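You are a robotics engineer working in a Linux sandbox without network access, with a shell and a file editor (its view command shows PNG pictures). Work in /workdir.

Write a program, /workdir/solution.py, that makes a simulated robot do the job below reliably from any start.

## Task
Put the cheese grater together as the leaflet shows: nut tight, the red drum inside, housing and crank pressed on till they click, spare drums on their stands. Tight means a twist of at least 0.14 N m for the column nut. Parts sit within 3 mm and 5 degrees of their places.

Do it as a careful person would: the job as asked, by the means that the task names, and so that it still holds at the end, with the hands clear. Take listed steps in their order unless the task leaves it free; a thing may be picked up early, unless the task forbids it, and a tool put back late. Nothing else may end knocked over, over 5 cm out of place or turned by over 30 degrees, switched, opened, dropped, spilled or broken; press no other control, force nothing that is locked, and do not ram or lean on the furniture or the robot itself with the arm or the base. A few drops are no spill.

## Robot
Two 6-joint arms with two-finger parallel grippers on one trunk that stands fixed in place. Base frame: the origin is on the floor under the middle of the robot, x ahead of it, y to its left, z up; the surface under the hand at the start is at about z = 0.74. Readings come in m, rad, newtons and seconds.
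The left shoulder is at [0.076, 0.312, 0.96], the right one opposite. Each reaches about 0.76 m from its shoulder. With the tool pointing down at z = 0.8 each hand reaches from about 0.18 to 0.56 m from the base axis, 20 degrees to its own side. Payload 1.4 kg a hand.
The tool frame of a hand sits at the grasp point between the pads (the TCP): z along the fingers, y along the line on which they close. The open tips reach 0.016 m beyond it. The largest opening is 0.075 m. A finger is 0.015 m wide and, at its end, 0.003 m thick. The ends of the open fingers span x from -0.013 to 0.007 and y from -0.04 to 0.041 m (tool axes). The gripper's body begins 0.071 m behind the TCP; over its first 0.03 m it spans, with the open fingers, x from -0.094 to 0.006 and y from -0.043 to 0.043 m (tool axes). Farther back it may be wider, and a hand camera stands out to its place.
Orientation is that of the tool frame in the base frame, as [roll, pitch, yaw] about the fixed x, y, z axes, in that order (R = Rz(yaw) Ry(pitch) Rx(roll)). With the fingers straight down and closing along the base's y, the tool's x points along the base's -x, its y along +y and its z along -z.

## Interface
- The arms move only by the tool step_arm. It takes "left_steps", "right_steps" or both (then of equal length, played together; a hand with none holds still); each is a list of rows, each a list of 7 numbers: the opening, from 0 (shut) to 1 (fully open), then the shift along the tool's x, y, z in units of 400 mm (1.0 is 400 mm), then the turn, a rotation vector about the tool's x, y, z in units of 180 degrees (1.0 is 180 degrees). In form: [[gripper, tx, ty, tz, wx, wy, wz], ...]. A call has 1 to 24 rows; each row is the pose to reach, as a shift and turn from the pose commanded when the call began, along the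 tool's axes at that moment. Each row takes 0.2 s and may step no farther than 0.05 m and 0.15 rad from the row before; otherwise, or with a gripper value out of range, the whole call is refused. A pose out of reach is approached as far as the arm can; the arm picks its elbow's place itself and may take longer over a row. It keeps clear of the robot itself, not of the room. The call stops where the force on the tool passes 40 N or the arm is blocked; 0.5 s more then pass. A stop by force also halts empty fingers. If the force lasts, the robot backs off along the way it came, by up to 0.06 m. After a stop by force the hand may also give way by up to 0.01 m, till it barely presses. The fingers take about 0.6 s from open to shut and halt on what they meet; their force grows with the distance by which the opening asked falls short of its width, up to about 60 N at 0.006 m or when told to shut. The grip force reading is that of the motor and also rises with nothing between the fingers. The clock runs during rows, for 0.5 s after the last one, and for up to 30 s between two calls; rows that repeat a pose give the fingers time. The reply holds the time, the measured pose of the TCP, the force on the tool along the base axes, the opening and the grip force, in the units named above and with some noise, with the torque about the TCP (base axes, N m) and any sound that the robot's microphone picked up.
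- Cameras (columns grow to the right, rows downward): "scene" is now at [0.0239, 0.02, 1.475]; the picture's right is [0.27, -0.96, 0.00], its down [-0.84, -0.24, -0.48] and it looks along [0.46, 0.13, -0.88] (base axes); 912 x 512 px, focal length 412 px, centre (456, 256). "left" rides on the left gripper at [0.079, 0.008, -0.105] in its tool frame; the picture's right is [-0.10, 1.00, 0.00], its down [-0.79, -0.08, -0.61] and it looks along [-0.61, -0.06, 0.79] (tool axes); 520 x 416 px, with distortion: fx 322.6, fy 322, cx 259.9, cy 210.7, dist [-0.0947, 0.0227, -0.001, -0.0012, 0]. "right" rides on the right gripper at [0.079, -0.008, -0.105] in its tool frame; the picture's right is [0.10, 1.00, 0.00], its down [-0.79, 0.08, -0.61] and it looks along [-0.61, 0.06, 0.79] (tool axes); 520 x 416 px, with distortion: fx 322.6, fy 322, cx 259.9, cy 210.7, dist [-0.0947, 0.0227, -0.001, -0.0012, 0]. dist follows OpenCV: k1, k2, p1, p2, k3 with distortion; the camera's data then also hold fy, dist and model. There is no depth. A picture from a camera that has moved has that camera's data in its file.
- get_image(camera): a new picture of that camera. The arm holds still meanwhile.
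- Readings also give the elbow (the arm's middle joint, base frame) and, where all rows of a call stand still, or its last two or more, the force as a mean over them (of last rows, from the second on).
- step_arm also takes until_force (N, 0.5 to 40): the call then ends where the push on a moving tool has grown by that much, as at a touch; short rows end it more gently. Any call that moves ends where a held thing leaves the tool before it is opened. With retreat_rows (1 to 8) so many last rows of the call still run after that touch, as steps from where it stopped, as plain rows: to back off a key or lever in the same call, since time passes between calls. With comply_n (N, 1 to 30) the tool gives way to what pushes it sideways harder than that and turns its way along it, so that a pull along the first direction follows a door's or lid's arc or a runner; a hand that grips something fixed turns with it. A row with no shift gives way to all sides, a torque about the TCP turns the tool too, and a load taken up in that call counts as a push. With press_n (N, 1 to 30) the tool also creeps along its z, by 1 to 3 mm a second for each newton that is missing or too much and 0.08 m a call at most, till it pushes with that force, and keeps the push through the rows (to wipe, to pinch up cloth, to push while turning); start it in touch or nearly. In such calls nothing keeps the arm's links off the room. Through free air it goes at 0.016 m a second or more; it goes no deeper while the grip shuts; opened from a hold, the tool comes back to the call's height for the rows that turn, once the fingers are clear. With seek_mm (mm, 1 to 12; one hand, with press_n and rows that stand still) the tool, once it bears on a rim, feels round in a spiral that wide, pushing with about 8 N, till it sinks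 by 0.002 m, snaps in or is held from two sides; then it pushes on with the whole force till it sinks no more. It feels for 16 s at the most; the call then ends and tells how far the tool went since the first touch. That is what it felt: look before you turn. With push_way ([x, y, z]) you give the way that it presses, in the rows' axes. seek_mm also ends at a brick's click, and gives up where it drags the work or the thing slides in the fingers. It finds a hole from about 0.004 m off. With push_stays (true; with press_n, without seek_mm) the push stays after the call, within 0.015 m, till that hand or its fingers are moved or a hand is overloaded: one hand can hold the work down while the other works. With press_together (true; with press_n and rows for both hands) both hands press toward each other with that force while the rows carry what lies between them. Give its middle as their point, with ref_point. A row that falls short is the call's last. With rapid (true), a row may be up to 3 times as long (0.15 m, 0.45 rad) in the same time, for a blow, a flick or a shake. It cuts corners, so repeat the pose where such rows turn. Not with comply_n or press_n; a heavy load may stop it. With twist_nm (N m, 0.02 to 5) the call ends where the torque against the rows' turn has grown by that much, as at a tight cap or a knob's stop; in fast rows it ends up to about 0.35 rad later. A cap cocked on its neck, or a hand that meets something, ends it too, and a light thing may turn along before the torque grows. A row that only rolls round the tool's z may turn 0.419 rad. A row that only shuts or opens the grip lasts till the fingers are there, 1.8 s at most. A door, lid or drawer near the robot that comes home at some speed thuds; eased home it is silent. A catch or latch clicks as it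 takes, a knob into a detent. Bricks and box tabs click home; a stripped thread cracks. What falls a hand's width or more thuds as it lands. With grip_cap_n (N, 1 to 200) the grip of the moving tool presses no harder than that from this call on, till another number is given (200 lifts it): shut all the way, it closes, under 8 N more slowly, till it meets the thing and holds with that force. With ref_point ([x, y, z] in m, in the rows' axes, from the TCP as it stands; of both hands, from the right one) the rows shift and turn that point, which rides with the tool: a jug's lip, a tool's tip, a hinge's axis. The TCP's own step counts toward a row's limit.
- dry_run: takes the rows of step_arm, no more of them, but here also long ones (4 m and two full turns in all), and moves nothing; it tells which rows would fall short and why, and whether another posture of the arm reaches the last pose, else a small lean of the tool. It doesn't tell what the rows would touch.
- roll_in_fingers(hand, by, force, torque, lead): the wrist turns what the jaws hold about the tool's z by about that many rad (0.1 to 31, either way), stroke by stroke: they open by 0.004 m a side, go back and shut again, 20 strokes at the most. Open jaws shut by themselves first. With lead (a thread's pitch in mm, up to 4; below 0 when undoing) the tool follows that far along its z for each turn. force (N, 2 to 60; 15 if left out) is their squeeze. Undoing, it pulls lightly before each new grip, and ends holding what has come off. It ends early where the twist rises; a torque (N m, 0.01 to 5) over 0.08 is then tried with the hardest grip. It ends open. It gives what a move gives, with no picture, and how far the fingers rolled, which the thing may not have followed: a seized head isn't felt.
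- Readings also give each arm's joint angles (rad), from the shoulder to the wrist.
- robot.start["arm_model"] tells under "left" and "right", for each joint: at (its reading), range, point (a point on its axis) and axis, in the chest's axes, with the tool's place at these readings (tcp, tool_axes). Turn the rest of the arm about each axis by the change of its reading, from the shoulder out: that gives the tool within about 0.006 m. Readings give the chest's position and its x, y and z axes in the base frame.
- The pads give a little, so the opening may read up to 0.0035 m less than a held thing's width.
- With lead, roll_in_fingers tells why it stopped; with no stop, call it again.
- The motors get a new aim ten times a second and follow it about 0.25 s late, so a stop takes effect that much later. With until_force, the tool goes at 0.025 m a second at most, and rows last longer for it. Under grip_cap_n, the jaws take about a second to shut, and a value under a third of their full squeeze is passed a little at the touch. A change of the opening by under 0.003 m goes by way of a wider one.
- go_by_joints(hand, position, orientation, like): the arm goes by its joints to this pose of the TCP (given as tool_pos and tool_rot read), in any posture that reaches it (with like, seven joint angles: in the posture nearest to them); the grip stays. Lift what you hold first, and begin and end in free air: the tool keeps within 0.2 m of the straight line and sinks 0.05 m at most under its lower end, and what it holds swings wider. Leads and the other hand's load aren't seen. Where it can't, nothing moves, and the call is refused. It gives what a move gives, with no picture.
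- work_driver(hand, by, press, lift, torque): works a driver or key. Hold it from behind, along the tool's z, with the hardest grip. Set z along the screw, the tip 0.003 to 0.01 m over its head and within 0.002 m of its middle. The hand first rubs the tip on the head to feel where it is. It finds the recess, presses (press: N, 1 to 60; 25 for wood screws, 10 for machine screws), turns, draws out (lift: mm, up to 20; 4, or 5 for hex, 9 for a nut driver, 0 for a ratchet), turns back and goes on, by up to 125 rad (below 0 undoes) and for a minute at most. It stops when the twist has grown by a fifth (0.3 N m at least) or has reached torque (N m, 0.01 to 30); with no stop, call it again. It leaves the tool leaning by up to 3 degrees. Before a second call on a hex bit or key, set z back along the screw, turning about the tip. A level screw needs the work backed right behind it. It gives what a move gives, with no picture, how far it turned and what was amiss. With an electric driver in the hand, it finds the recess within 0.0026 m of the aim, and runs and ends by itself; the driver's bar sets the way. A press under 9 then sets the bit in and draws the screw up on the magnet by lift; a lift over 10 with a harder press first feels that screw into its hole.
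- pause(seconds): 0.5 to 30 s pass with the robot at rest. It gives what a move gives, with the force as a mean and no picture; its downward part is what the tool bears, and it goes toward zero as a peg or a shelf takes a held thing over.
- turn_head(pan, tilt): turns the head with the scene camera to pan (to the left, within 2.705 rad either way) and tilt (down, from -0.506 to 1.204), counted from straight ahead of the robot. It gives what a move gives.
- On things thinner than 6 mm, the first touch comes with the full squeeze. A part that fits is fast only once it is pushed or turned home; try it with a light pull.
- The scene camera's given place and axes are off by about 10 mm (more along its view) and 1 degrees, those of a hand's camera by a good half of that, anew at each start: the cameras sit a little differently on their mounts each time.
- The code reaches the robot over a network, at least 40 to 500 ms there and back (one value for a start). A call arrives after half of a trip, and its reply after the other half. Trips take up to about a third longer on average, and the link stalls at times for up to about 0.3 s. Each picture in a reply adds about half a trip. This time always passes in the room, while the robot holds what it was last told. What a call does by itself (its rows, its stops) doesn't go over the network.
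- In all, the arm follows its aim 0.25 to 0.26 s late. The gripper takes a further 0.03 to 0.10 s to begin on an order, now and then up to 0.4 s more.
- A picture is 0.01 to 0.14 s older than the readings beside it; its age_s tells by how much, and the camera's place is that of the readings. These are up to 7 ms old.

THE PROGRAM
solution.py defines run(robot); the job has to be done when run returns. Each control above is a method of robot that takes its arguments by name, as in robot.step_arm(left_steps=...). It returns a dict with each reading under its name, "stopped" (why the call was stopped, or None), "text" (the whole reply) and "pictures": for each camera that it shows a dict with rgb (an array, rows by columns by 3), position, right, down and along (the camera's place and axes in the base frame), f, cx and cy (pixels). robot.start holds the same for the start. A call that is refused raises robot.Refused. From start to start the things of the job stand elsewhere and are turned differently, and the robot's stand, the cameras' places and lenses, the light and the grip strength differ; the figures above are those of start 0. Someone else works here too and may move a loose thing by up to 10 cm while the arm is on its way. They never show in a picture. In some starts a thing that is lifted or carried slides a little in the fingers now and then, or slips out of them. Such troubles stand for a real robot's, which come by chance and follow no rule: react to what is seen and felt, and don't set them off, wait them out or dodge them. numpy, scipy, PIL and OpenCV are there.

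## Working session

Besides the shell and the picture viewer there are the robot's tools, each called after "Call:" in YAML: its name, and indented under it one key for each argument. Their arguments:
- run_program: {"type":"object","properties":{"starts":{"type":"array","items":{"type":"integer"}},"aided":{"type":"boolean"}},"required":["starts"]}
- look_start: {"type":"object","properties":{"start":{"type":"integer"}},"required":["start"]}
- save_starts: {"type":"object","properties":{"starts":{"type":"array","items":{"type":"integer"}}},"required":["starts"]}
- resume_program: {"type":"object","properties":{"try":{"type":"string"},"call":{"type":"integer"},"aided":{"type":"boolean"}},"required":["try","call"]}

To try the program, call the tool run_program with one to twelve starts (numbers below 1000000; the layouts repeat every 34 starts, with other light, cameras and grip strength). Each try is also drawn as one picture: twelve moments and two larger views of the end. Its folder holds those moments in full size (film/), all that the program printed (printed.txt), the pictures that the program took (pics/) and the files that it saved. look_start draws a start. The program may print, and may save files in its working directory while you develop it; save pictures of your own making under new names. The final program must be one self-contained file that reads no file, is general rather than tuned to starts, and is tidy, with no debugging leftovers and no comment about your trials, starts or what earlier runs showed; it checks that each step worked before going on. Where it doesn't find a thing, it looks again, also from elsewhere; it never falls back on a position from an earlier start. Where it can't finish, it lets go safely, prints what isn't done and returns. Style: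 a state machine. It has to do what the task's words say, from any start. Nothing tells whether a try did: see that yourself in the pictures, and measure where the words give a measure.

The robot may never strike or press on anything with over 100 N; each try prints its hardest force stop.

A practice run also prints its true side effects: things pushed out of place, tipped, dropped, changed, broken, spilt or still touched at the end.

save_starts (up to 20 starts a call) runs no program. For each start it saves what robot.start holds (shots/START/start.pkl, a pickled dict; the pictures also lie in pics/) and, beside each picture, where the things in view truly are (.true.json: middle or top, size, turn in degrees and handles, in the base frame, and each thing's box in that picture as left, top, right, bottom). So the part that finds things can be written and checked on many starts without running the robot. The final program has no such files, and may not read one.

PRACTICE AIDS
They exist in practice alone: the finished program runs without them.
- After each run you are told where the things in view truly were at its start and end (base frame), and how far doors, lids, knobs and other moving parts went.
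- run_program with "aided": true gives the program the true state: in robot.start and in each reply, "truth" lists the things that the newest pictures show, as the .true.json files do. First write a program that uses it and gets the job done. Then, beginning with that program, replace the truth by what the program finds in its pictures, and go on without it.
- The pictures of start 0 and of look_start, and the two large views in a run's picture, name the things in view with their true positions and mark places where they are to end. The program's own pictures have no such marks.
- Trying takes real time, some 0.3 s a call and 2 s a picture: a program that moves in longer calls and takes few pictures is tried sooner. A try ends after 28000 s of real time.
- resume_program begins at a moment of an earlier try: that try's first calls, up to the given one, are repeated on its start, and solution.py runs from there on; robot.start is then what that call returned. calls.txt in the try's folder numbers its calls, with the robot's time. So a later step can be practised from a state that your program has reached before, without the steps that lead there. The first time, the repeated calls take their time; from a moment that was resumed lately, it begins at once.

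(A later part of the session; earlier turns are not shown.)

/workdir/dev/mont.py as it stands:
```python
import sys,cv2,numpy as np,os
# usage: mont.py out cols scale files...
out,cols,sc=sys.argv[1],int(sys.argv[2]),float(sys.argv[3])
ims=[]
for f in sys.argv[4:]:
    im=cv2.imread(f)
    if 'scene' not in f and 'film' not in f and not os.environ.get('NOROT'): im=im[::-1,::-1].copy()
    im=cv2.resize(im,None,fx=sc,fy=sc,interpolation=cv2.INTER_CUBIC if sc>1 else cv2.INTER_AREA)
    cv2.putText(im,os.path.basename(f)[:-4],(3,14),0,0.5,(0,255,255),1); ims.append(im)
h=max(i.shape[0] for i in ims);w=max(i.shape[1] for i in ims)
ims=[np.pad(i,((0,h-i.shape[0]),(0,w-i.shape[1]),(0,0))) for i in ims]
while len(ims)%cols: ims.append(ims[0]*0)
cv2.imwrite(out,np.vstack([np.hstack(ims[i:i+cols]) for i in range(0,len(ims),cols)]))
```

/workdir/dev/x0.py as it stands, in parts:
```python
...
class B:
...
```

View /workdir/v/a.png

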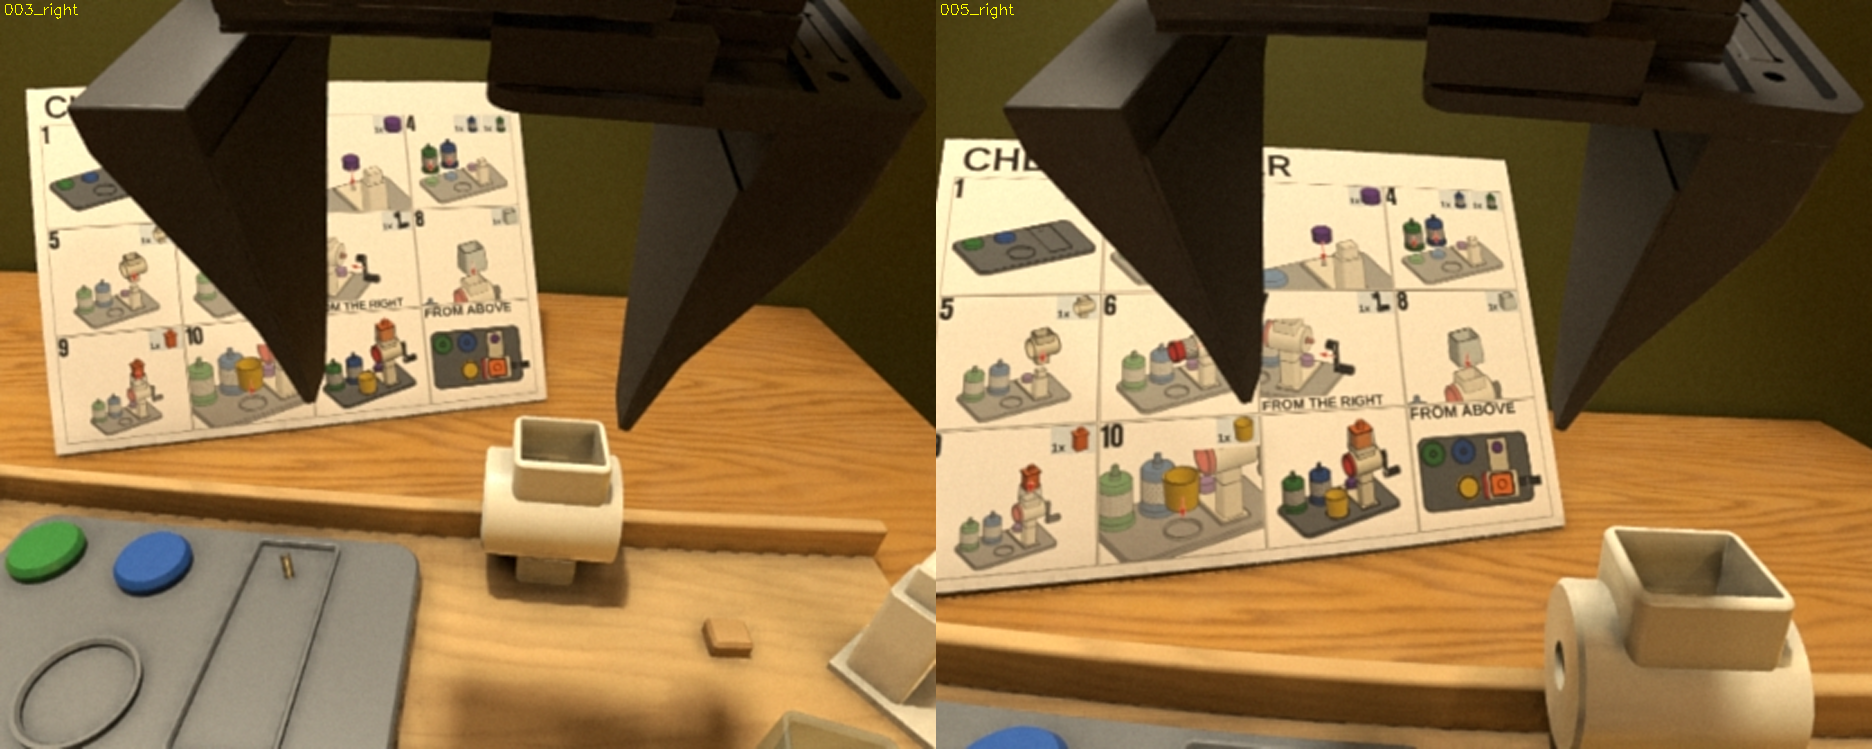

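```bash
cd /workdir; mkdir -p src; cat > src/a_math.py <<'E'
import numpy as np
import cv2
from scipy.spatial.transform import Rotation

DEG = np.pi / 180
MM = 1e-3
EX, EY, EZ = np.eye(3)
HANDS = ("left", "right")


# ----------------------------------------------------------------------------
# Rigid motions
# ----------------------------------------------------------------------------

def unit(v):
    v = np.asarray(v, float)
    return v / (np.linalg.norm(v, axis=-1, keepdims=True) + 1e-12)


def norm(v):
    return float(np.linalg.norm(v))


def rot(w):
    return cv2.Rodrigues(np.asarray(w, float))[0]


def rotvec(R):
    return Rotation.from_matrix(R[:3, :3]).as_rotvec()


def pose(p=(0, 0, 0), R=None):
    T = np.eye(4)
    T[:3, 3] = p
    if R is not None:
        T[:3, :3] = R
    return T


def inv(T):
    return pose(-T[:3, :3].T @ T[:3, 3], T[:3, :3].T)


def apply(T, pts):
    return np.asarray(pts, float) @ T[:3, :3].T + T[:3, 3]


def shifted(T, d):
    return pose(T[:3, 3] + d, T[:3, :3])


def turned(T, w, about):
    R = rot(w)
    return pose(about + R @ (T[:3, 3] - about), R @ T[:3, :3])


def gap(A, B):
    """Shift and turn, in the common frame, that lead from pose A to pose B."""
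    return np.r_[B[:3, 3] - A[:3, 3], rotvec(B[:3, :3] @ A[:3, :3].T)]


def nudged(T, d):
    return pose(T[:3, 3] + d[:3], rot(d[3:]) @ T[:3, :3])


def wrap(a):
    return (a + np.pi) % (2 * np.pi) - np.pi


def frame_z(z, x_hint=None):
    """A rotation whose third column is z and whose first is near x_hint."""
    z = unit(z)
    if x_hint is None:
        x_hint = EX if abs(z[0]) < 0.9 else EY
    y = unit(np.cross(z, x_hint))
    return np.column_stack([np.cross(y, z), y, z])


# ----------------------------------------------------------------------------
# Arm kinematics
# ----------------------------------------------------------------------------

class Chain:
    """Forward and closed-form inverse kinematics of one arm, from its arm_model."""

    USED = [0, 1, 3, 4, 5, 6]

    def __init__(self, model, chest):
        back = pose(chest)
        points, axes = [], []
        for i in self.USED:
            a, p = unit(model["axis"][i]), np.array(model["point"][i])
            points.append(apply(back, p))
            axes.append(np.round(back[:3, :3] @ a))
            back = back @ turned(np.eye(4), -a * model["at"][i], p)
        self.points, self.axes = np.array(points), np.array(axes)
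        self.home = back @ pose(model["tcp"], np.array(model["tool_axes"]).T)
        self.home[:3, :3] = np.round(self.home[:3, :3])
        self.low, self.high = np.array(model["range"])[self.USED].T
        p = self.points
        wrist = np.array([p[5][0], p[0][1], p[5][2]])
        self.wrist_in_tool = apply(inv(self.home), wrist)
        self.upper, self.fore = norm(p[2] - p[1]), norm(p[3] - p[2])
        self.crook = np.arctan2(p[3][0] - p[2][0], p[3][2] - p[2][2])
        self.neck = wrist[2] - p[3][2]
        self.sign = self.axes[0][2]

    def links(self, q):
        T, out = np.eye(4), []
        for a, p, angle in zip(self.axes, self.points, q):
            R = rot(a * angle)
            T = T @ pose(p - R @ p, R)
            out.append(T)
        return out

    def forward(self, q):
        return self.links(q)[-1] @ self.home

    def jacobian(self, q):
        """Shift of the TCP and turn of the tool, in the base frame, per joint angle."""
        links = self.links(q)
        tcp = (links[-1] @ self.home)[:3, 3]
        axes = np.array([T[:3, :3] @ a for T, a in zip(links, self.axes)])
        points = np.array([apply(T, p) for T, p in zip(links, self.points)])
        return np.vstack([np.cross(axes, tcp - points).T, axes.T])

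    def inverse(self, T):
        """Joint angles for a stack of tool poses, and the room (rad) left to the nearest limit."""
        T = np.asarray(T).reshape(-1, 4, 4)
        p = self.points
        w = T[:, :3, :3] @ self.wrist_in_tool + T[:, :3, 3]
        yaw = np.arctan2(w[:, 1] - p[0][1], w[:, 0] - p[0][0])
        c, s = np.cos(yaw), np.sin(yaw)
        x, z = T[:, :3, 0], T[:, :3, 2]
        z_out, z_side = c * z[:, 0] + s * z[:, 1], c * z[:, 1] - s * z[:, 0]
        pitch = np.arctan2(z_out, z[:, 2]) % (2 * np.pi)
        out = np.hypot(w[:, 0] - p[0][0], w[:, 1] - p[0][1]) - (p[1][0] - p[0][0]) - self.neck * np.sin(pitch)
        up = w[:, 2] - p[1][2] - self.neck * np.cos(pitch)
        cos_bend = (out ** 2 + up ** 2 - self.upper ** 2 - self.fore ** 2) / (2 * self.upper * self.fore)
        bend = np.arccos(np.clip(cos_bend, -1, 1))
        lean = np.arctan2(out, up) - np.arctan2(self.fore * np.sin(bend), self.upper + self.fore * np.cos(bend))
        x_unrolled = np.column_stack([c * np.cos(pitch), s * np.cos(pitch), -np.sin(pitch)])
        roll = np.arctan2((np.cross(x_unrolled, x) * z).sum(1), (x_unrolled * x).sum(1))
        elbow = bend - self.crook
        q = np.column_stack([self.sign * yaw, lean, elbow, wrap(pitch - lean - elbow),
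                             np.arccos(np.clip(self.sign * z_side, -1, 1)), self.sign * roll])
        room = np.minimum(q - self.low, self.high - q).min(1)
        stretch = np.where(cos_bend < 1, bend, -np.sqrt(2 * np.abs(cos_bend - 1)))
        return q, np.minimum(room, 0.5 * (stretch - 0.2))
E
cat > dev/t1.py <<'E'
exec(open('src/a_math.py').read())
import pickle
np.set_printoptions(precision=4,suppress=True,linewidth=200)
d0=pickle.load(open(f'shots/0/start.pkl','rb'))
for s in range(6):
  d=pickle.load(open(f'shots/{s}/start.pkl','rb'))
  for h in HANDS:
    c=Chain(d0['arm_model'][h],[0,0,0.96])
    q=np.array(d[h+'_joint angles'])[c.USED]
    T=pose(d[h+'_tool_pos'],Rotation.from_euler('xyz',d[h+'_tool_rot']).as_matrix())
    p=d['pictures'][h]; C=pose(p['position'],np.column_stack([p['right'],p['down'],p['along']]))
    M=inv(T)@C
    print(h,gap(c.forward(q),T),(c.inverse(T)[0]-q)[0],M[:3,3],rotvec(M))
E
python3 dev/t1.py
```

```text
left [ 0.0002 -0.0001  0.0002  0.0008  0.0004  0.0006] [ 0.0008 -0.     -0.0011  0.0011  0.0009  0.0014] [ 0.0784  0.0084 -0.1037] [-0.4951 -0.5471  1.6016]
right [-0.     -0.0001  0.      0.0012  0.0005  0.0006] [-0.0008 -0.0003 -0.0002  0.0003 -0.0013 -0.0014] [ 0.0789 -0.0083 -0.1043] [-0.5325 -0.4833  1.4156]
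left [-0.      0.      0.0005  0.0004  0.0008 -0.0004] [ 0.0001  0.0002 -0.0026  0.0031  0.0007 -0.0003] [ 0.0797  0.0077 -0.1035] [-0.4973 -0.5481  1.6012]
right [-0.0001  0.      0.0002  0.0016 -0.0007 -0.0014] [-0.0009 -0.0008 -0.0006  0.0006 -0.0016  0.0006] [ 0.0792 -0.0076 -0.1046] [-0.5336 -0.4842  1.4146]
left [-0.0001 -0.0002 -0.0003 -0.0011  0.0017  0.0006] [0.0001 0.0005 0.0003 0.0012 0.0001 0.0007] [ 0.0794  0.0082 -0.1041] [-0.4974 -0.5474  1.6028]
right [-0.0004 -0.0001  0.0002 -0.0003 -0.0002  0.0004] [-0.0007 -0.0011 -0.0001  0.0008  0.0002 -0.0012] [ 0.079  -0.0074 -0.1045] [-0.5334 -0.4846  1.4169]
left [ 0.0003 -0.0001 -0.0002 -0.0001  0.0003  0.0006] [ 0.0006  0.0008 -0.0007  0.0002  0.0001  0.0012] [ 0.079   0.0079 -0.1039] [-0.4965 -0.5484  1.6017]
right [ 0.0004  0.     -0.      0.0001 -0.0011 -0.0014] [-0.0002  0.0005 -0.0011 -0.0005  0.0003  0.0012] [ 0.0793 -0.0081 -0.1046] [-0.5332 -0.4853  1.4152]
left [ 0.0002 -0.0004  0.0002  0.0004 -0.0006 -0.0004] [ 0.0012 -0.0013 -0.0002  0.0008 -0.0001  0.0008] [ 0.0798  0.0078 -0.104 ] [-0.4972 -0.5474  1.6012]
right [ 0.0001  0.      0.0001  0.001  -0.0002  0.0006] [-0.0004 -0.     -0.001   0.0003 -0.0007 -0.001 ] [ 0.079  -0.0072 -0.1046] [-0.534  -0.4854  1.4143]
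left [ 0.0005  0.      0.0004 -0.0016 -0.0008  0.0006] [-0.0016 -0.0003 -0.0018  0.0006 -0.001  -0.001 ] [ 0.0789  0.0073 -0.104 ] [-0.4972 -0.5477  1.6016]
right [-0.0002  0.0001  0.      0.0015  0.0007 -0.0004] [-0.0001 -0.0005  0.0002  0.0002 -0.0017  0.0003] [ 0.0794 -0.0078 -0.1046] [-0.5347 -0.4842  1.4146]
```

```bash
cd /workdir; cat > dev/x1.py <<'E'
import pickle, time
np.set_printoptions(precision=4,suppress=True,linewidth=200)
DOWN=np.diag([-1.,1,-1])
MOUNT={'left':pose([0.079,0.0078,-0.104],rot([-0.497,-0.5477,1.6017])),'right':pose([0.079,-0.0078,-0.1045],rot([-0.5335,-0.4845,1.415]))}
class B:
    def __init__(s,robot):
        s.r=robot; s.last=robot.start; s.log=[]
        s.ch={h:Chain(robot.start['arm_model'][h],robot.start['chest position']) for h in HANDS}
        s.cmd={h:pose(s.pose(h)[:3,3],DOWN) for h in HANDS}; s.g={'left':1.,'right':1.}
    def pose(s,h): return pose(s.last[h+'_tool_pos'],Rotation.from_euler('xyz',s.last[h+'_tool_rot']).as_matrix())
    def play(s,h,Ts,**kw):
        for i in range(0,len(Ts),20):
            rows=[]
            for T in Ts[i:i+20]:
                D=inv(s.cmd[h])@T; rows.append([s.g[h],*map(float,D[:3,3]/0.4),*map(float,rotvec(D)/np.pi)])
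            s.last=s.r.step_arm(**{h+'_steps':rows},**kw); s.cmd[h]=T
            if s.last['stopped']: print('STOP',s.last['stopped'])
        s.log.append(('move',h,s.cmd[h],{k:v for k,v in s.last.items() if k not in('truth',)}))
    def jpath(s,h,A,Bt):
        c=s.ch[h]; q0=c.inverse(A)[0][0]; q1=c.inverse(Bt)[0][0]
        for n in range(1,80):
            Ts=[c.forward(q0+(q1-q0)*k/n) for k in range(n+1)]
            g=np.array([gap(a,b) for a,b in zip(Ts,Ts[1:])])
            if np.linalg.norm(g[:,:3],axis=1).max()<0.04 and np.linalg.norm(g[:,3:],axis=1).max()<0.14: return Ts[1:]
    def line(s,h,T,step=0.03,**kw):
        d=gap(s.cmd[h],T); n=int(max(1,np.ceil(norm(d[:3])/step),np.ceil(norm(d[3:])/0.12)))
        s.play(h,[nudged(s.cmd[h],d*k/n) for k in range(1,n+1)],**kw)
    def move(s,h,T): s.play(h,s.jpath(h,s.cmd[h],T)+[T])
    def pic(s,c,tag=''):
        r=s.r.get_image(camera=c)
        s.log.append(('pic',c,tag,r['pictures'][c],r.get('truth'),{k:v for k,v in s.last.items() if k not in('truth','text')},dict(s.cmd)))
        return r
    def save(s): pickle.dump(s.log,open('log.pkl','wb'))
BODY=np.array([[0,y,0.016] for y in(-.045,.045)]+[[x,y,z] for x in(-0.09,0.1) for y in(-.05,.05) for z in(-0.08,-0.2)])
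def safe(T,zmin=0.868,xmax=0.6):
    p=apply(T,BODY); return p[:,2].min()>zmin and p[:,0].max()<xmax
def views(b,h,tgt,n,rng,dist=(0.12,0.2),pix=(260,120),tag='',tilt=55,zmin=0.868):
    cands=[]
    for _ in range(6000):
        az=rng.uniform(-np.pi,np.pi)
        R=rot(np.array([np.cos(az),np.sin(az),0])*rng.uniform(0,tilt)*DEG)@rot(EZ*rng.uniform(-np.pi,np.pi))@DOWN
        d=rng.uniform(*dist)
        pc=unit([(pix[0]-260)/322,(pix[1]-210)/322,1])*d
        T=pose(np.array(tgt)-R@apply(MOUNT[h],pc),R)
        if safe(T,zmin) and b.ch[h].inverse(T)[1][0]>0.1: cands.append((T,unit((T@MOUNT[h])[:3,3]-tgt),d))
    got=[]
    for k in range(n):
        sc=[min([norm(c[1]-g) for g in got]+[1])-3*c[2] for c in cands]
        for i in np.argsort(sc)[::-1][:40]:
            P=b.jpath(h,b.cmd[h],cands[i][0])
            if all(safe(T,zmin-0.003) for T in P):
                b.move(h,cands[i][0]); b.pic(h,tag); got.append(cands[i][1]); break
    print(tag,len(cands),len(got))
E
cat src/a_math.py dev/x1.py > solution.py; cat >> solution.py <<'E'
def run(robot):
    b=B(robot); rng=np.random.default_rng(0); t=time.time()
    tr={t['name']:np.array(t['centre']) for t in robot.start['truth']}
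    home=dict(b.cmd)
    h='right'
    for y,z,a in [(0.05,0.97,50),(0.2,0.97,50),(0.2,1.06,60),(0.05,1.06,60)]:
        T=pose([0.54 if z<1 else 0.57,y,z],rot(EZ*0.2)@rot(-EY*a*DEG)@DOWN); print(b.ch[h].inverse(T))
        if b.ch[h].inverse(T)[1][0]>0: b.move(h,T); b.pic(h,'leaf')
    b.move(h,home[h])
    for n,k in [('grater base',14),('grater housing',7),('grater column',7),('feed chute',6),('grater crank',6),('column nut',3)]:
        views(b,h,tr[n],k,rng,dist=(0.17,0.3) if 'base' in n else (0.12,0.22),tag=n)
    b.move(h,pose([0.27,-0.44,0.97],DOWN))
    h='left'
    for n,k in [('food pusher',4),('catch cup',4),('coarse drum',6),('fine drum',4),('grater base',14)]:
        views(b,h,tr[n],k,rng,dist=(0.17,0.3) if 'base' in n else (0.12,0.22),tag=n)
    b.move(h,home[h]); b.pic('scene')
    b.save(); print(time.time()-t)
E
```

```text
(no output)
```

Call:
run_program:
  starts: [4]
  aided: true

```text
start 4: the program ran to its end; ended at 202 s after 115 calls; force stops 0; side effects: none; picture: runs/005_start4/film.png
truly, at the start (base frame, m): grater column middle [0.381, -0.299, 0.795], turned 125.0 degrees; coarse drum middle [0.257, 0.332, 0.784], turned 0.0 degrees; fine drum middle [0.46, 0.311, 0.802], turned 91.0 degrees; medium drum middle [0.47, 0.49, 0.802], turned 142.0 degrees; feed chute middle [0.333, -0.196, 0.779], turned 164.0 degrees; food pusher middle [0.286, 0.485, 0.793], turned -80.0 degrees; catch cup middle [0.37, 0.398, 0.778], turned 26.0 degrees; column nut middle [0.278, 0.103, 0.761], turned -50.0 degrees; grater housing middle [0.483, -0.091, 0.801], turned 88.0 degrees; grater crank middle [0.249, -0.116, 0.763], turned 0.0 degrees; grater board middle [0.347, 0.112, 0.759], turned -90.0 degrees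; grater base middle [0.402, 0.112, 0.768], turned -90.0 degrees; green napkin middle [0.3, 0.783, 0.76], its own corners [[0.321, 0.768, 0.74], [0.283, 0.662, 0.741], [0.346, 0.743, 0.751], [0.282, 0.927, 0.741]], 18% lying open; red striped towel middle [0.555, 0.732, 0.759], its own corners [[0.53, 0.819, 0.753], [0.464, 0.699, 0.741], [0.542, 0.623, 0.742], [0.729, 0.771, 0.742]], 31% lying open
truly, at the end (base frame, m): grater column middle [0.381, -0.299, 0.795], turned 125.0 degrees; coarse drum middle [0.257, 0.332, 0.784], turned 0.0 degrees; fine drum middle [0.46, 0.311, 0.802], turned 91.0 degrees; medium drum middle [0.47, 0.49, 0.802], turned 142.0 degrees; feed chute middle [0.333, -0.196, 0.779], turned 164.0 degrees; food pusher middle [0.286, 0.485, 0.793], turned -80.0 degrees; catch cup middle [0.37, 0.398, 0.778], turned 26.0 degrees; column nut middle [0.278, 0.103, 0.761], turned -50.0 degrees; grater housing middle [0.483, -0.091, 0.801], turned 88.0 degrees; grater crank middle [0.249, -0.116, 0.763], turned 0.0 degrees; green napkin middle [0.3, 0.783, 0.76], its own corners [[0.321, 0.768, 0.74], [0.283, 0.662, 0.741], [0.346, 0.743, 0.751], [0.282, 0.927, 0.741]], 18% lying open; red striped towel middle [0.555, 0.732, 0.759], its own corners [[0.53, 0.819, 0.753], [0.464, 0.699, 0.741], [0.542, 0.623, 0.742], [0.729, 0.771, 0.742]], 31% lying open; grater board middle [0.347, 0.112, 0.759], turned -90.0 degrees
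(array([[0.7121, 0.7507, 1.0251, 0.5614, 1.9556, 0.3467]]), array([0.2925]))
(array([[0.8981, 1.2101, 0.2402, 0.9514, 2.0856, 0.4946]]), array([-0.619]))
(array([[0.8839, 1.1109, 0.2402, 0.8599, 2.1498, 0.387 ]]), array([-0.6851]))
(array([[0.6956, 0.7774, 0.737 , 0.6371, 1.9953, 0.264 ]]), array([0.1484]))
grater base 144 14
grater housing 68 7
grater column 80 7
feed chute 0 0
grater crank 0 0
column nut 0 0
food pusher 55 4
catch cup 0 0
coarse drum 0 0
fine drum 163 4
grater base 585 14
138.01244807243347
```

```bash
cd /workdir; ls runs; ls runs/005*/pics/*.png | wc -l; df -h . | tail -1
```

```text
002_start1
004_start4
005_start4
56
/dev/vda        252G  1.6G   80G   2% /
```

```bash
cd /workdir; F=($(ls runs/005*/pics/*.png | tail -n +4)); python3 dev/mont.py v/a.png 2 1.7 ${F[@]:0:2}; NOROT=1 python3 dev/mont.py v/b.png 4 1 ${F[@]:16:16}
```

```text
(no output)
```

View /workdir/v/a.png

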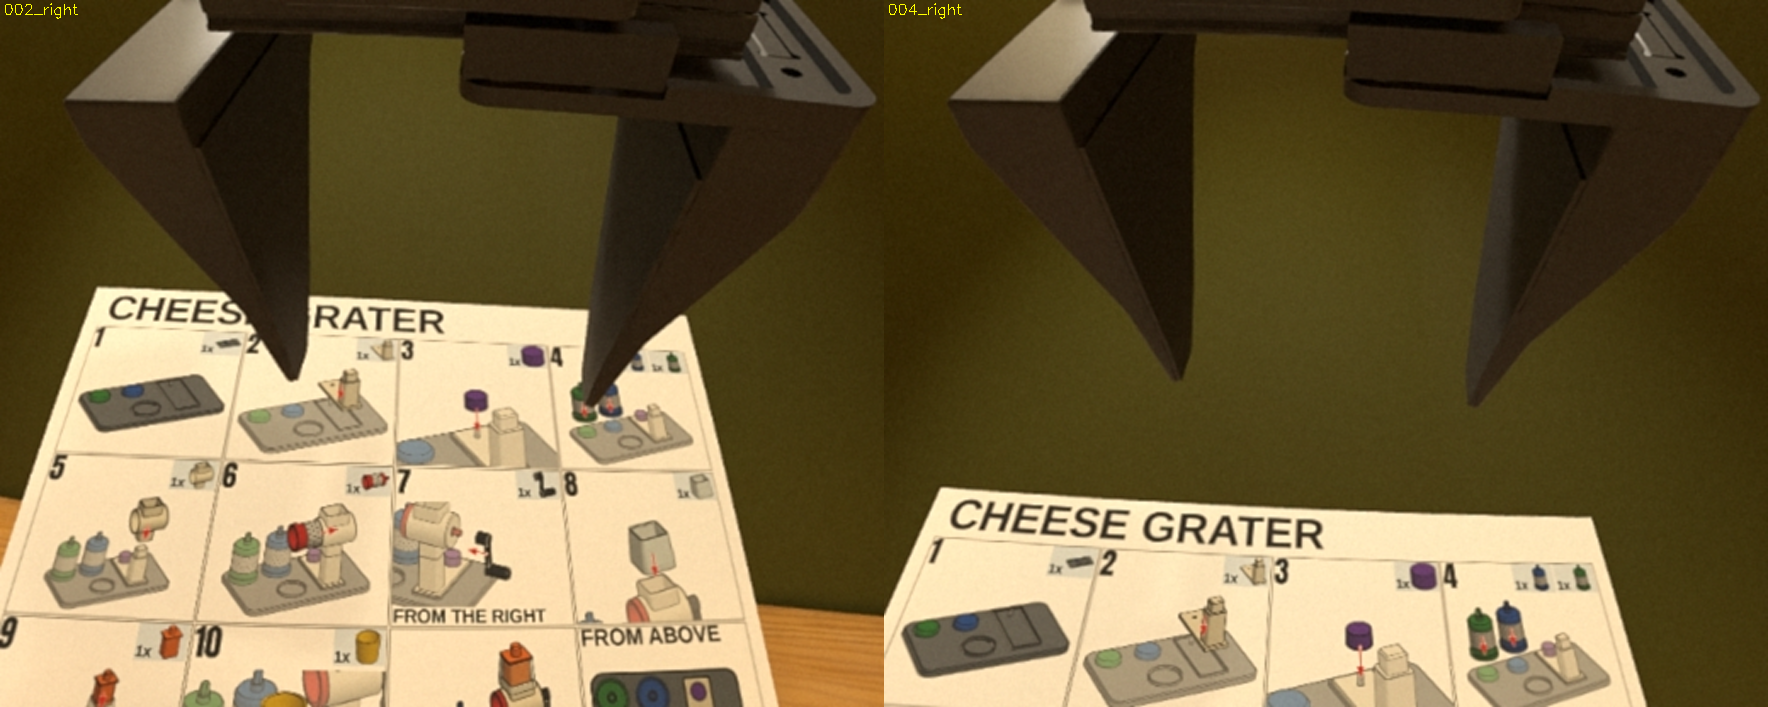

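View /workdir/v/b.png

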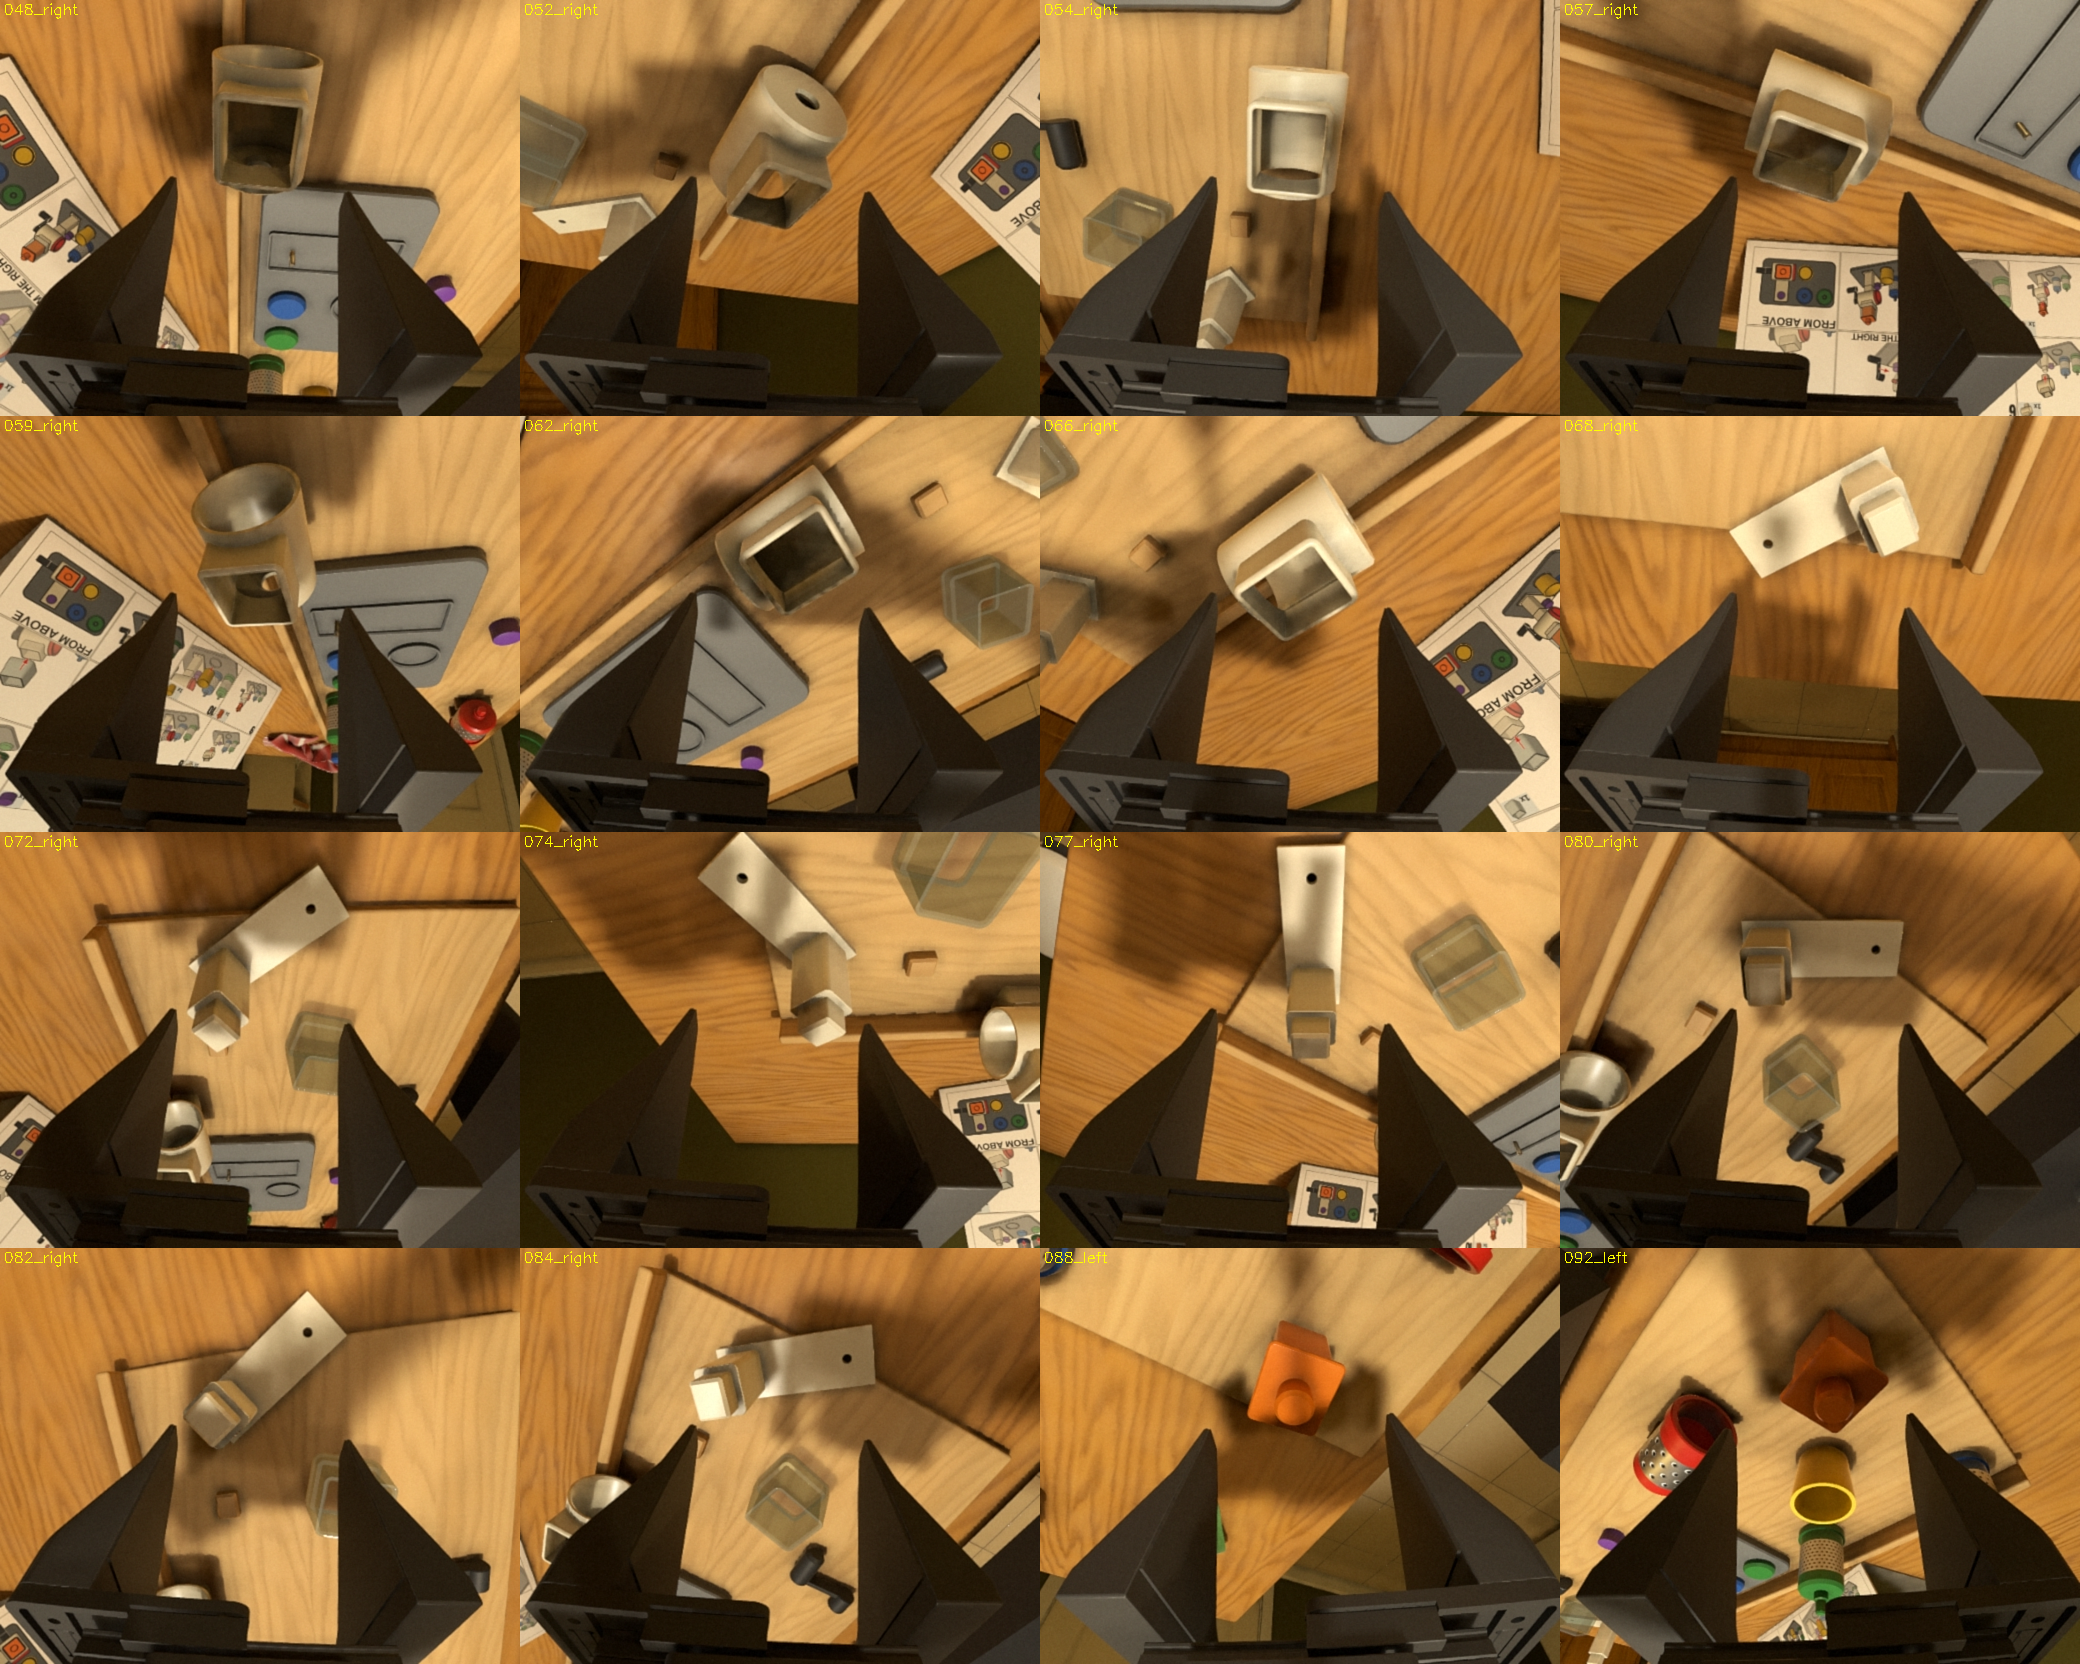

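```bash
cd /workdir; cat src/a_math.py dev/x1.py > solution.py; cat >> solution.py <<'E'
def run(robot):
    b=B(robot); rng=np.random.default_rng(0); t=time.time()
    tr={t['name']:np.array(t['centre']) for t in robot.start['truth']}
    home=dict(b.cmd)
    h='right'
    b.move(h,pose([0.45,0,0.95],rot(EZ*0.2)@rot(-EY*45*DEG)@DOWN))
    for x,y,z,a in [(0.58,0.0,0.90,50),(0.57,0.0,0.84,45),(0.56,0.09,0.84,45),(0.565,0.09,0.90,50)]:
        T=pose([x,y,z],rot(EZ*0.2)@rot(-EY*a*DEG)@DOWN); print(b.ch[h].inverse(T))
        if b.ch[h].inverse(T)[1][0]>0: b.line(h,T); b.pic(h,'leaf')
    b.line(h,pose([0.45,0,0.95],rot(EZ*0.2)@rot(-EY*45*DEG)@DOWN))
    b.move(h,home[h])
    for n,k in [('feed chute',6),('grater crank',6),('column nut',3)]:
        views(b,h,tr[n],k,rng,dist=(0.15,0.24),tag=n,pix=(265,170),zmin=0.85 if 'chute' in n else 0.82)
        b.line(h,shifted(b.cmd[h],[0,0,0.03]))
    b.move(h,home[h])
    b.move(h,pose([0.27,-0.44,0.97],DOWN))
    h='left'
    for n,k in [('catch cup',3),('coarse drum',7),('medium drum',2)]:
        views(b,h,tr[n],k,rng,dist=(0.15,0.24),tag=n,pix=(265,170),zmin=0.86)
    b.move(h,home[h]); b.pic('scene')
    b.save(); print(time.time()-t)
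E
```

```text
(no output)
```

Call:
run_program:
  starts: [4]
  aided: true

```text
start 4: the program ran to its end; ended at 121 s after 74 calls; force stops 0; side effects: none; picture: runs/006_start4/film.png
truly, at the start (base frame, m): grater column middle [0.381, -0.299, 0.795], turned 125.0 degrees; coarse drum middle [0.257, 0.332, 0.784], turned 0.0 degrees; fine drum middle [0.46, 0.311, 0.802], turned 91.0 degrees; medium drum middle [0.47, 0.49, 0.802], turned 142.0 degrees; feed chute middle [0.333, -0.196, 0.779], turned 164.0 degrees; food pusher middle [0.286, 0.485, 0.793], turned -80.0 degrees; catch cup middle [0.37, 0.398, 0.778], turned 26.0 degrees; column nut middle [0.278, 0.103, 0.761], turned -50.0 degrees; grater housing middle [0.483, -0.091, 0.801], turned 88.0 degrees; grater crank middle [0.249, -0.116, 0.763], turned 0.0 degrees; grater board middle [0.347, 0.112, 0.759], turned -90.0 degrees; grater base middle [0.402, 0.112, 0.768], turned -90.0 degrees; green napkin middle [0.3, 0.783, 0.76], its own corners [[0.321, 0.768, 0.74], [0.283, 0.662, 0.741], [0.346, 0.743, 0.751], [0.282, 0.927, 0.741]], 18% lying open; red striped towel middle [0.555, 0.732, 0.759], its own corners [[0.53, 0.819, 0.753], [0.464, 0.699, 0.741], [0.542, 0.623, 0.742], [0.729, 0.771, 0.742]], 31% lying open
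truly, at the end (base frame, m): grater column middle [0.381, -0.299, 0.795], turned 125.0 degrees; coarse drum middle [0.257, 0.332, 0.784], turned 0.0 degrees; fine drum middle [0.46, 0.311, 0.802], turned 91.0 degrees; medium drum middle [0.47, 0.49, 0.802], turned 142.0 degrees; feed chute middle [0.333, -0.196, 0.779], turned 164.0 degrees; food pusher middle [0.286, 0.485, 0.793], turned -80.0 degrees; catch cup middle [0.37, 0.398, 0.778], turned 26.0 degrees; column nut middle [0.278, 0.103, 0.761], turned -50.0 degrees; grater housing middle [0.483, -0.091, 0.801], turned 88.0 degrees; grater crank middle [0.249, -0.116, 0.763], turned 0.0 degrees; green napkin middle [0.3, 0.783, 0.76], its own corners [[0.321, 0.768, 0.74], [0.283, 0.662, 0.741], [0.346, 0.743, 0.751], [0.282, 0.927, 0.741]], 18% lying open; grater board middle [0.347, 0.112, 0.759], turned -90.0 degrees
(array([[0.5856, 0.7843, 1.2529, 0.2694, 1.8631, 0.2552]]), array([0.4064]))
(array([[0.5871, 0.8773, 1.2806, 0.2368, 1.841 , 0.2807]]), array([0.4202]))
(array([[0.7319, 1.1307, 0.7903, 0.5093, 1.9376, 0.3943]]), array([0.175]))
(array([[0.7374, 1.0246, 0.8056, 0.5144, 1.9738, 0.3658]]), array([0.1827]))
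feed chute 207 6
grater crank 554 6
column nut 365 1
catch cup 63 3
coarse drum 149 7
medium drum 356 2
146.89977145195007
```

```bash
cd /workdir; F=($(ls runs/006*/pics/*.png | tail -n +4)); echo ${#F[@]}; python3 dev/mont.py v/a.png 2 1.7 ${F[@]:0:4}; python3 - <<E
import cv2,numpy as np,sys
F="${F[@]:4:28}".split()
ims=[]
for f in F:
    im=cv2.resize(cv2.imread(f)[80:260,175:355],None,fx=1.6,fy=1.6,interpolation=cv2.INTER_CUBIC); cv2.putText(im,f.split('/')[-1][:3],(3,14),0,0.5,(0,255,255),1); ims.append(im)
while len(ims)%7: ims.append(ims[0]*0)
cv2.imwrite('v/b.png',np.vstack([np.hstack(ims[i:i+7]) for i in range(0,len(ims),7)]))
E
```

```text
30
```

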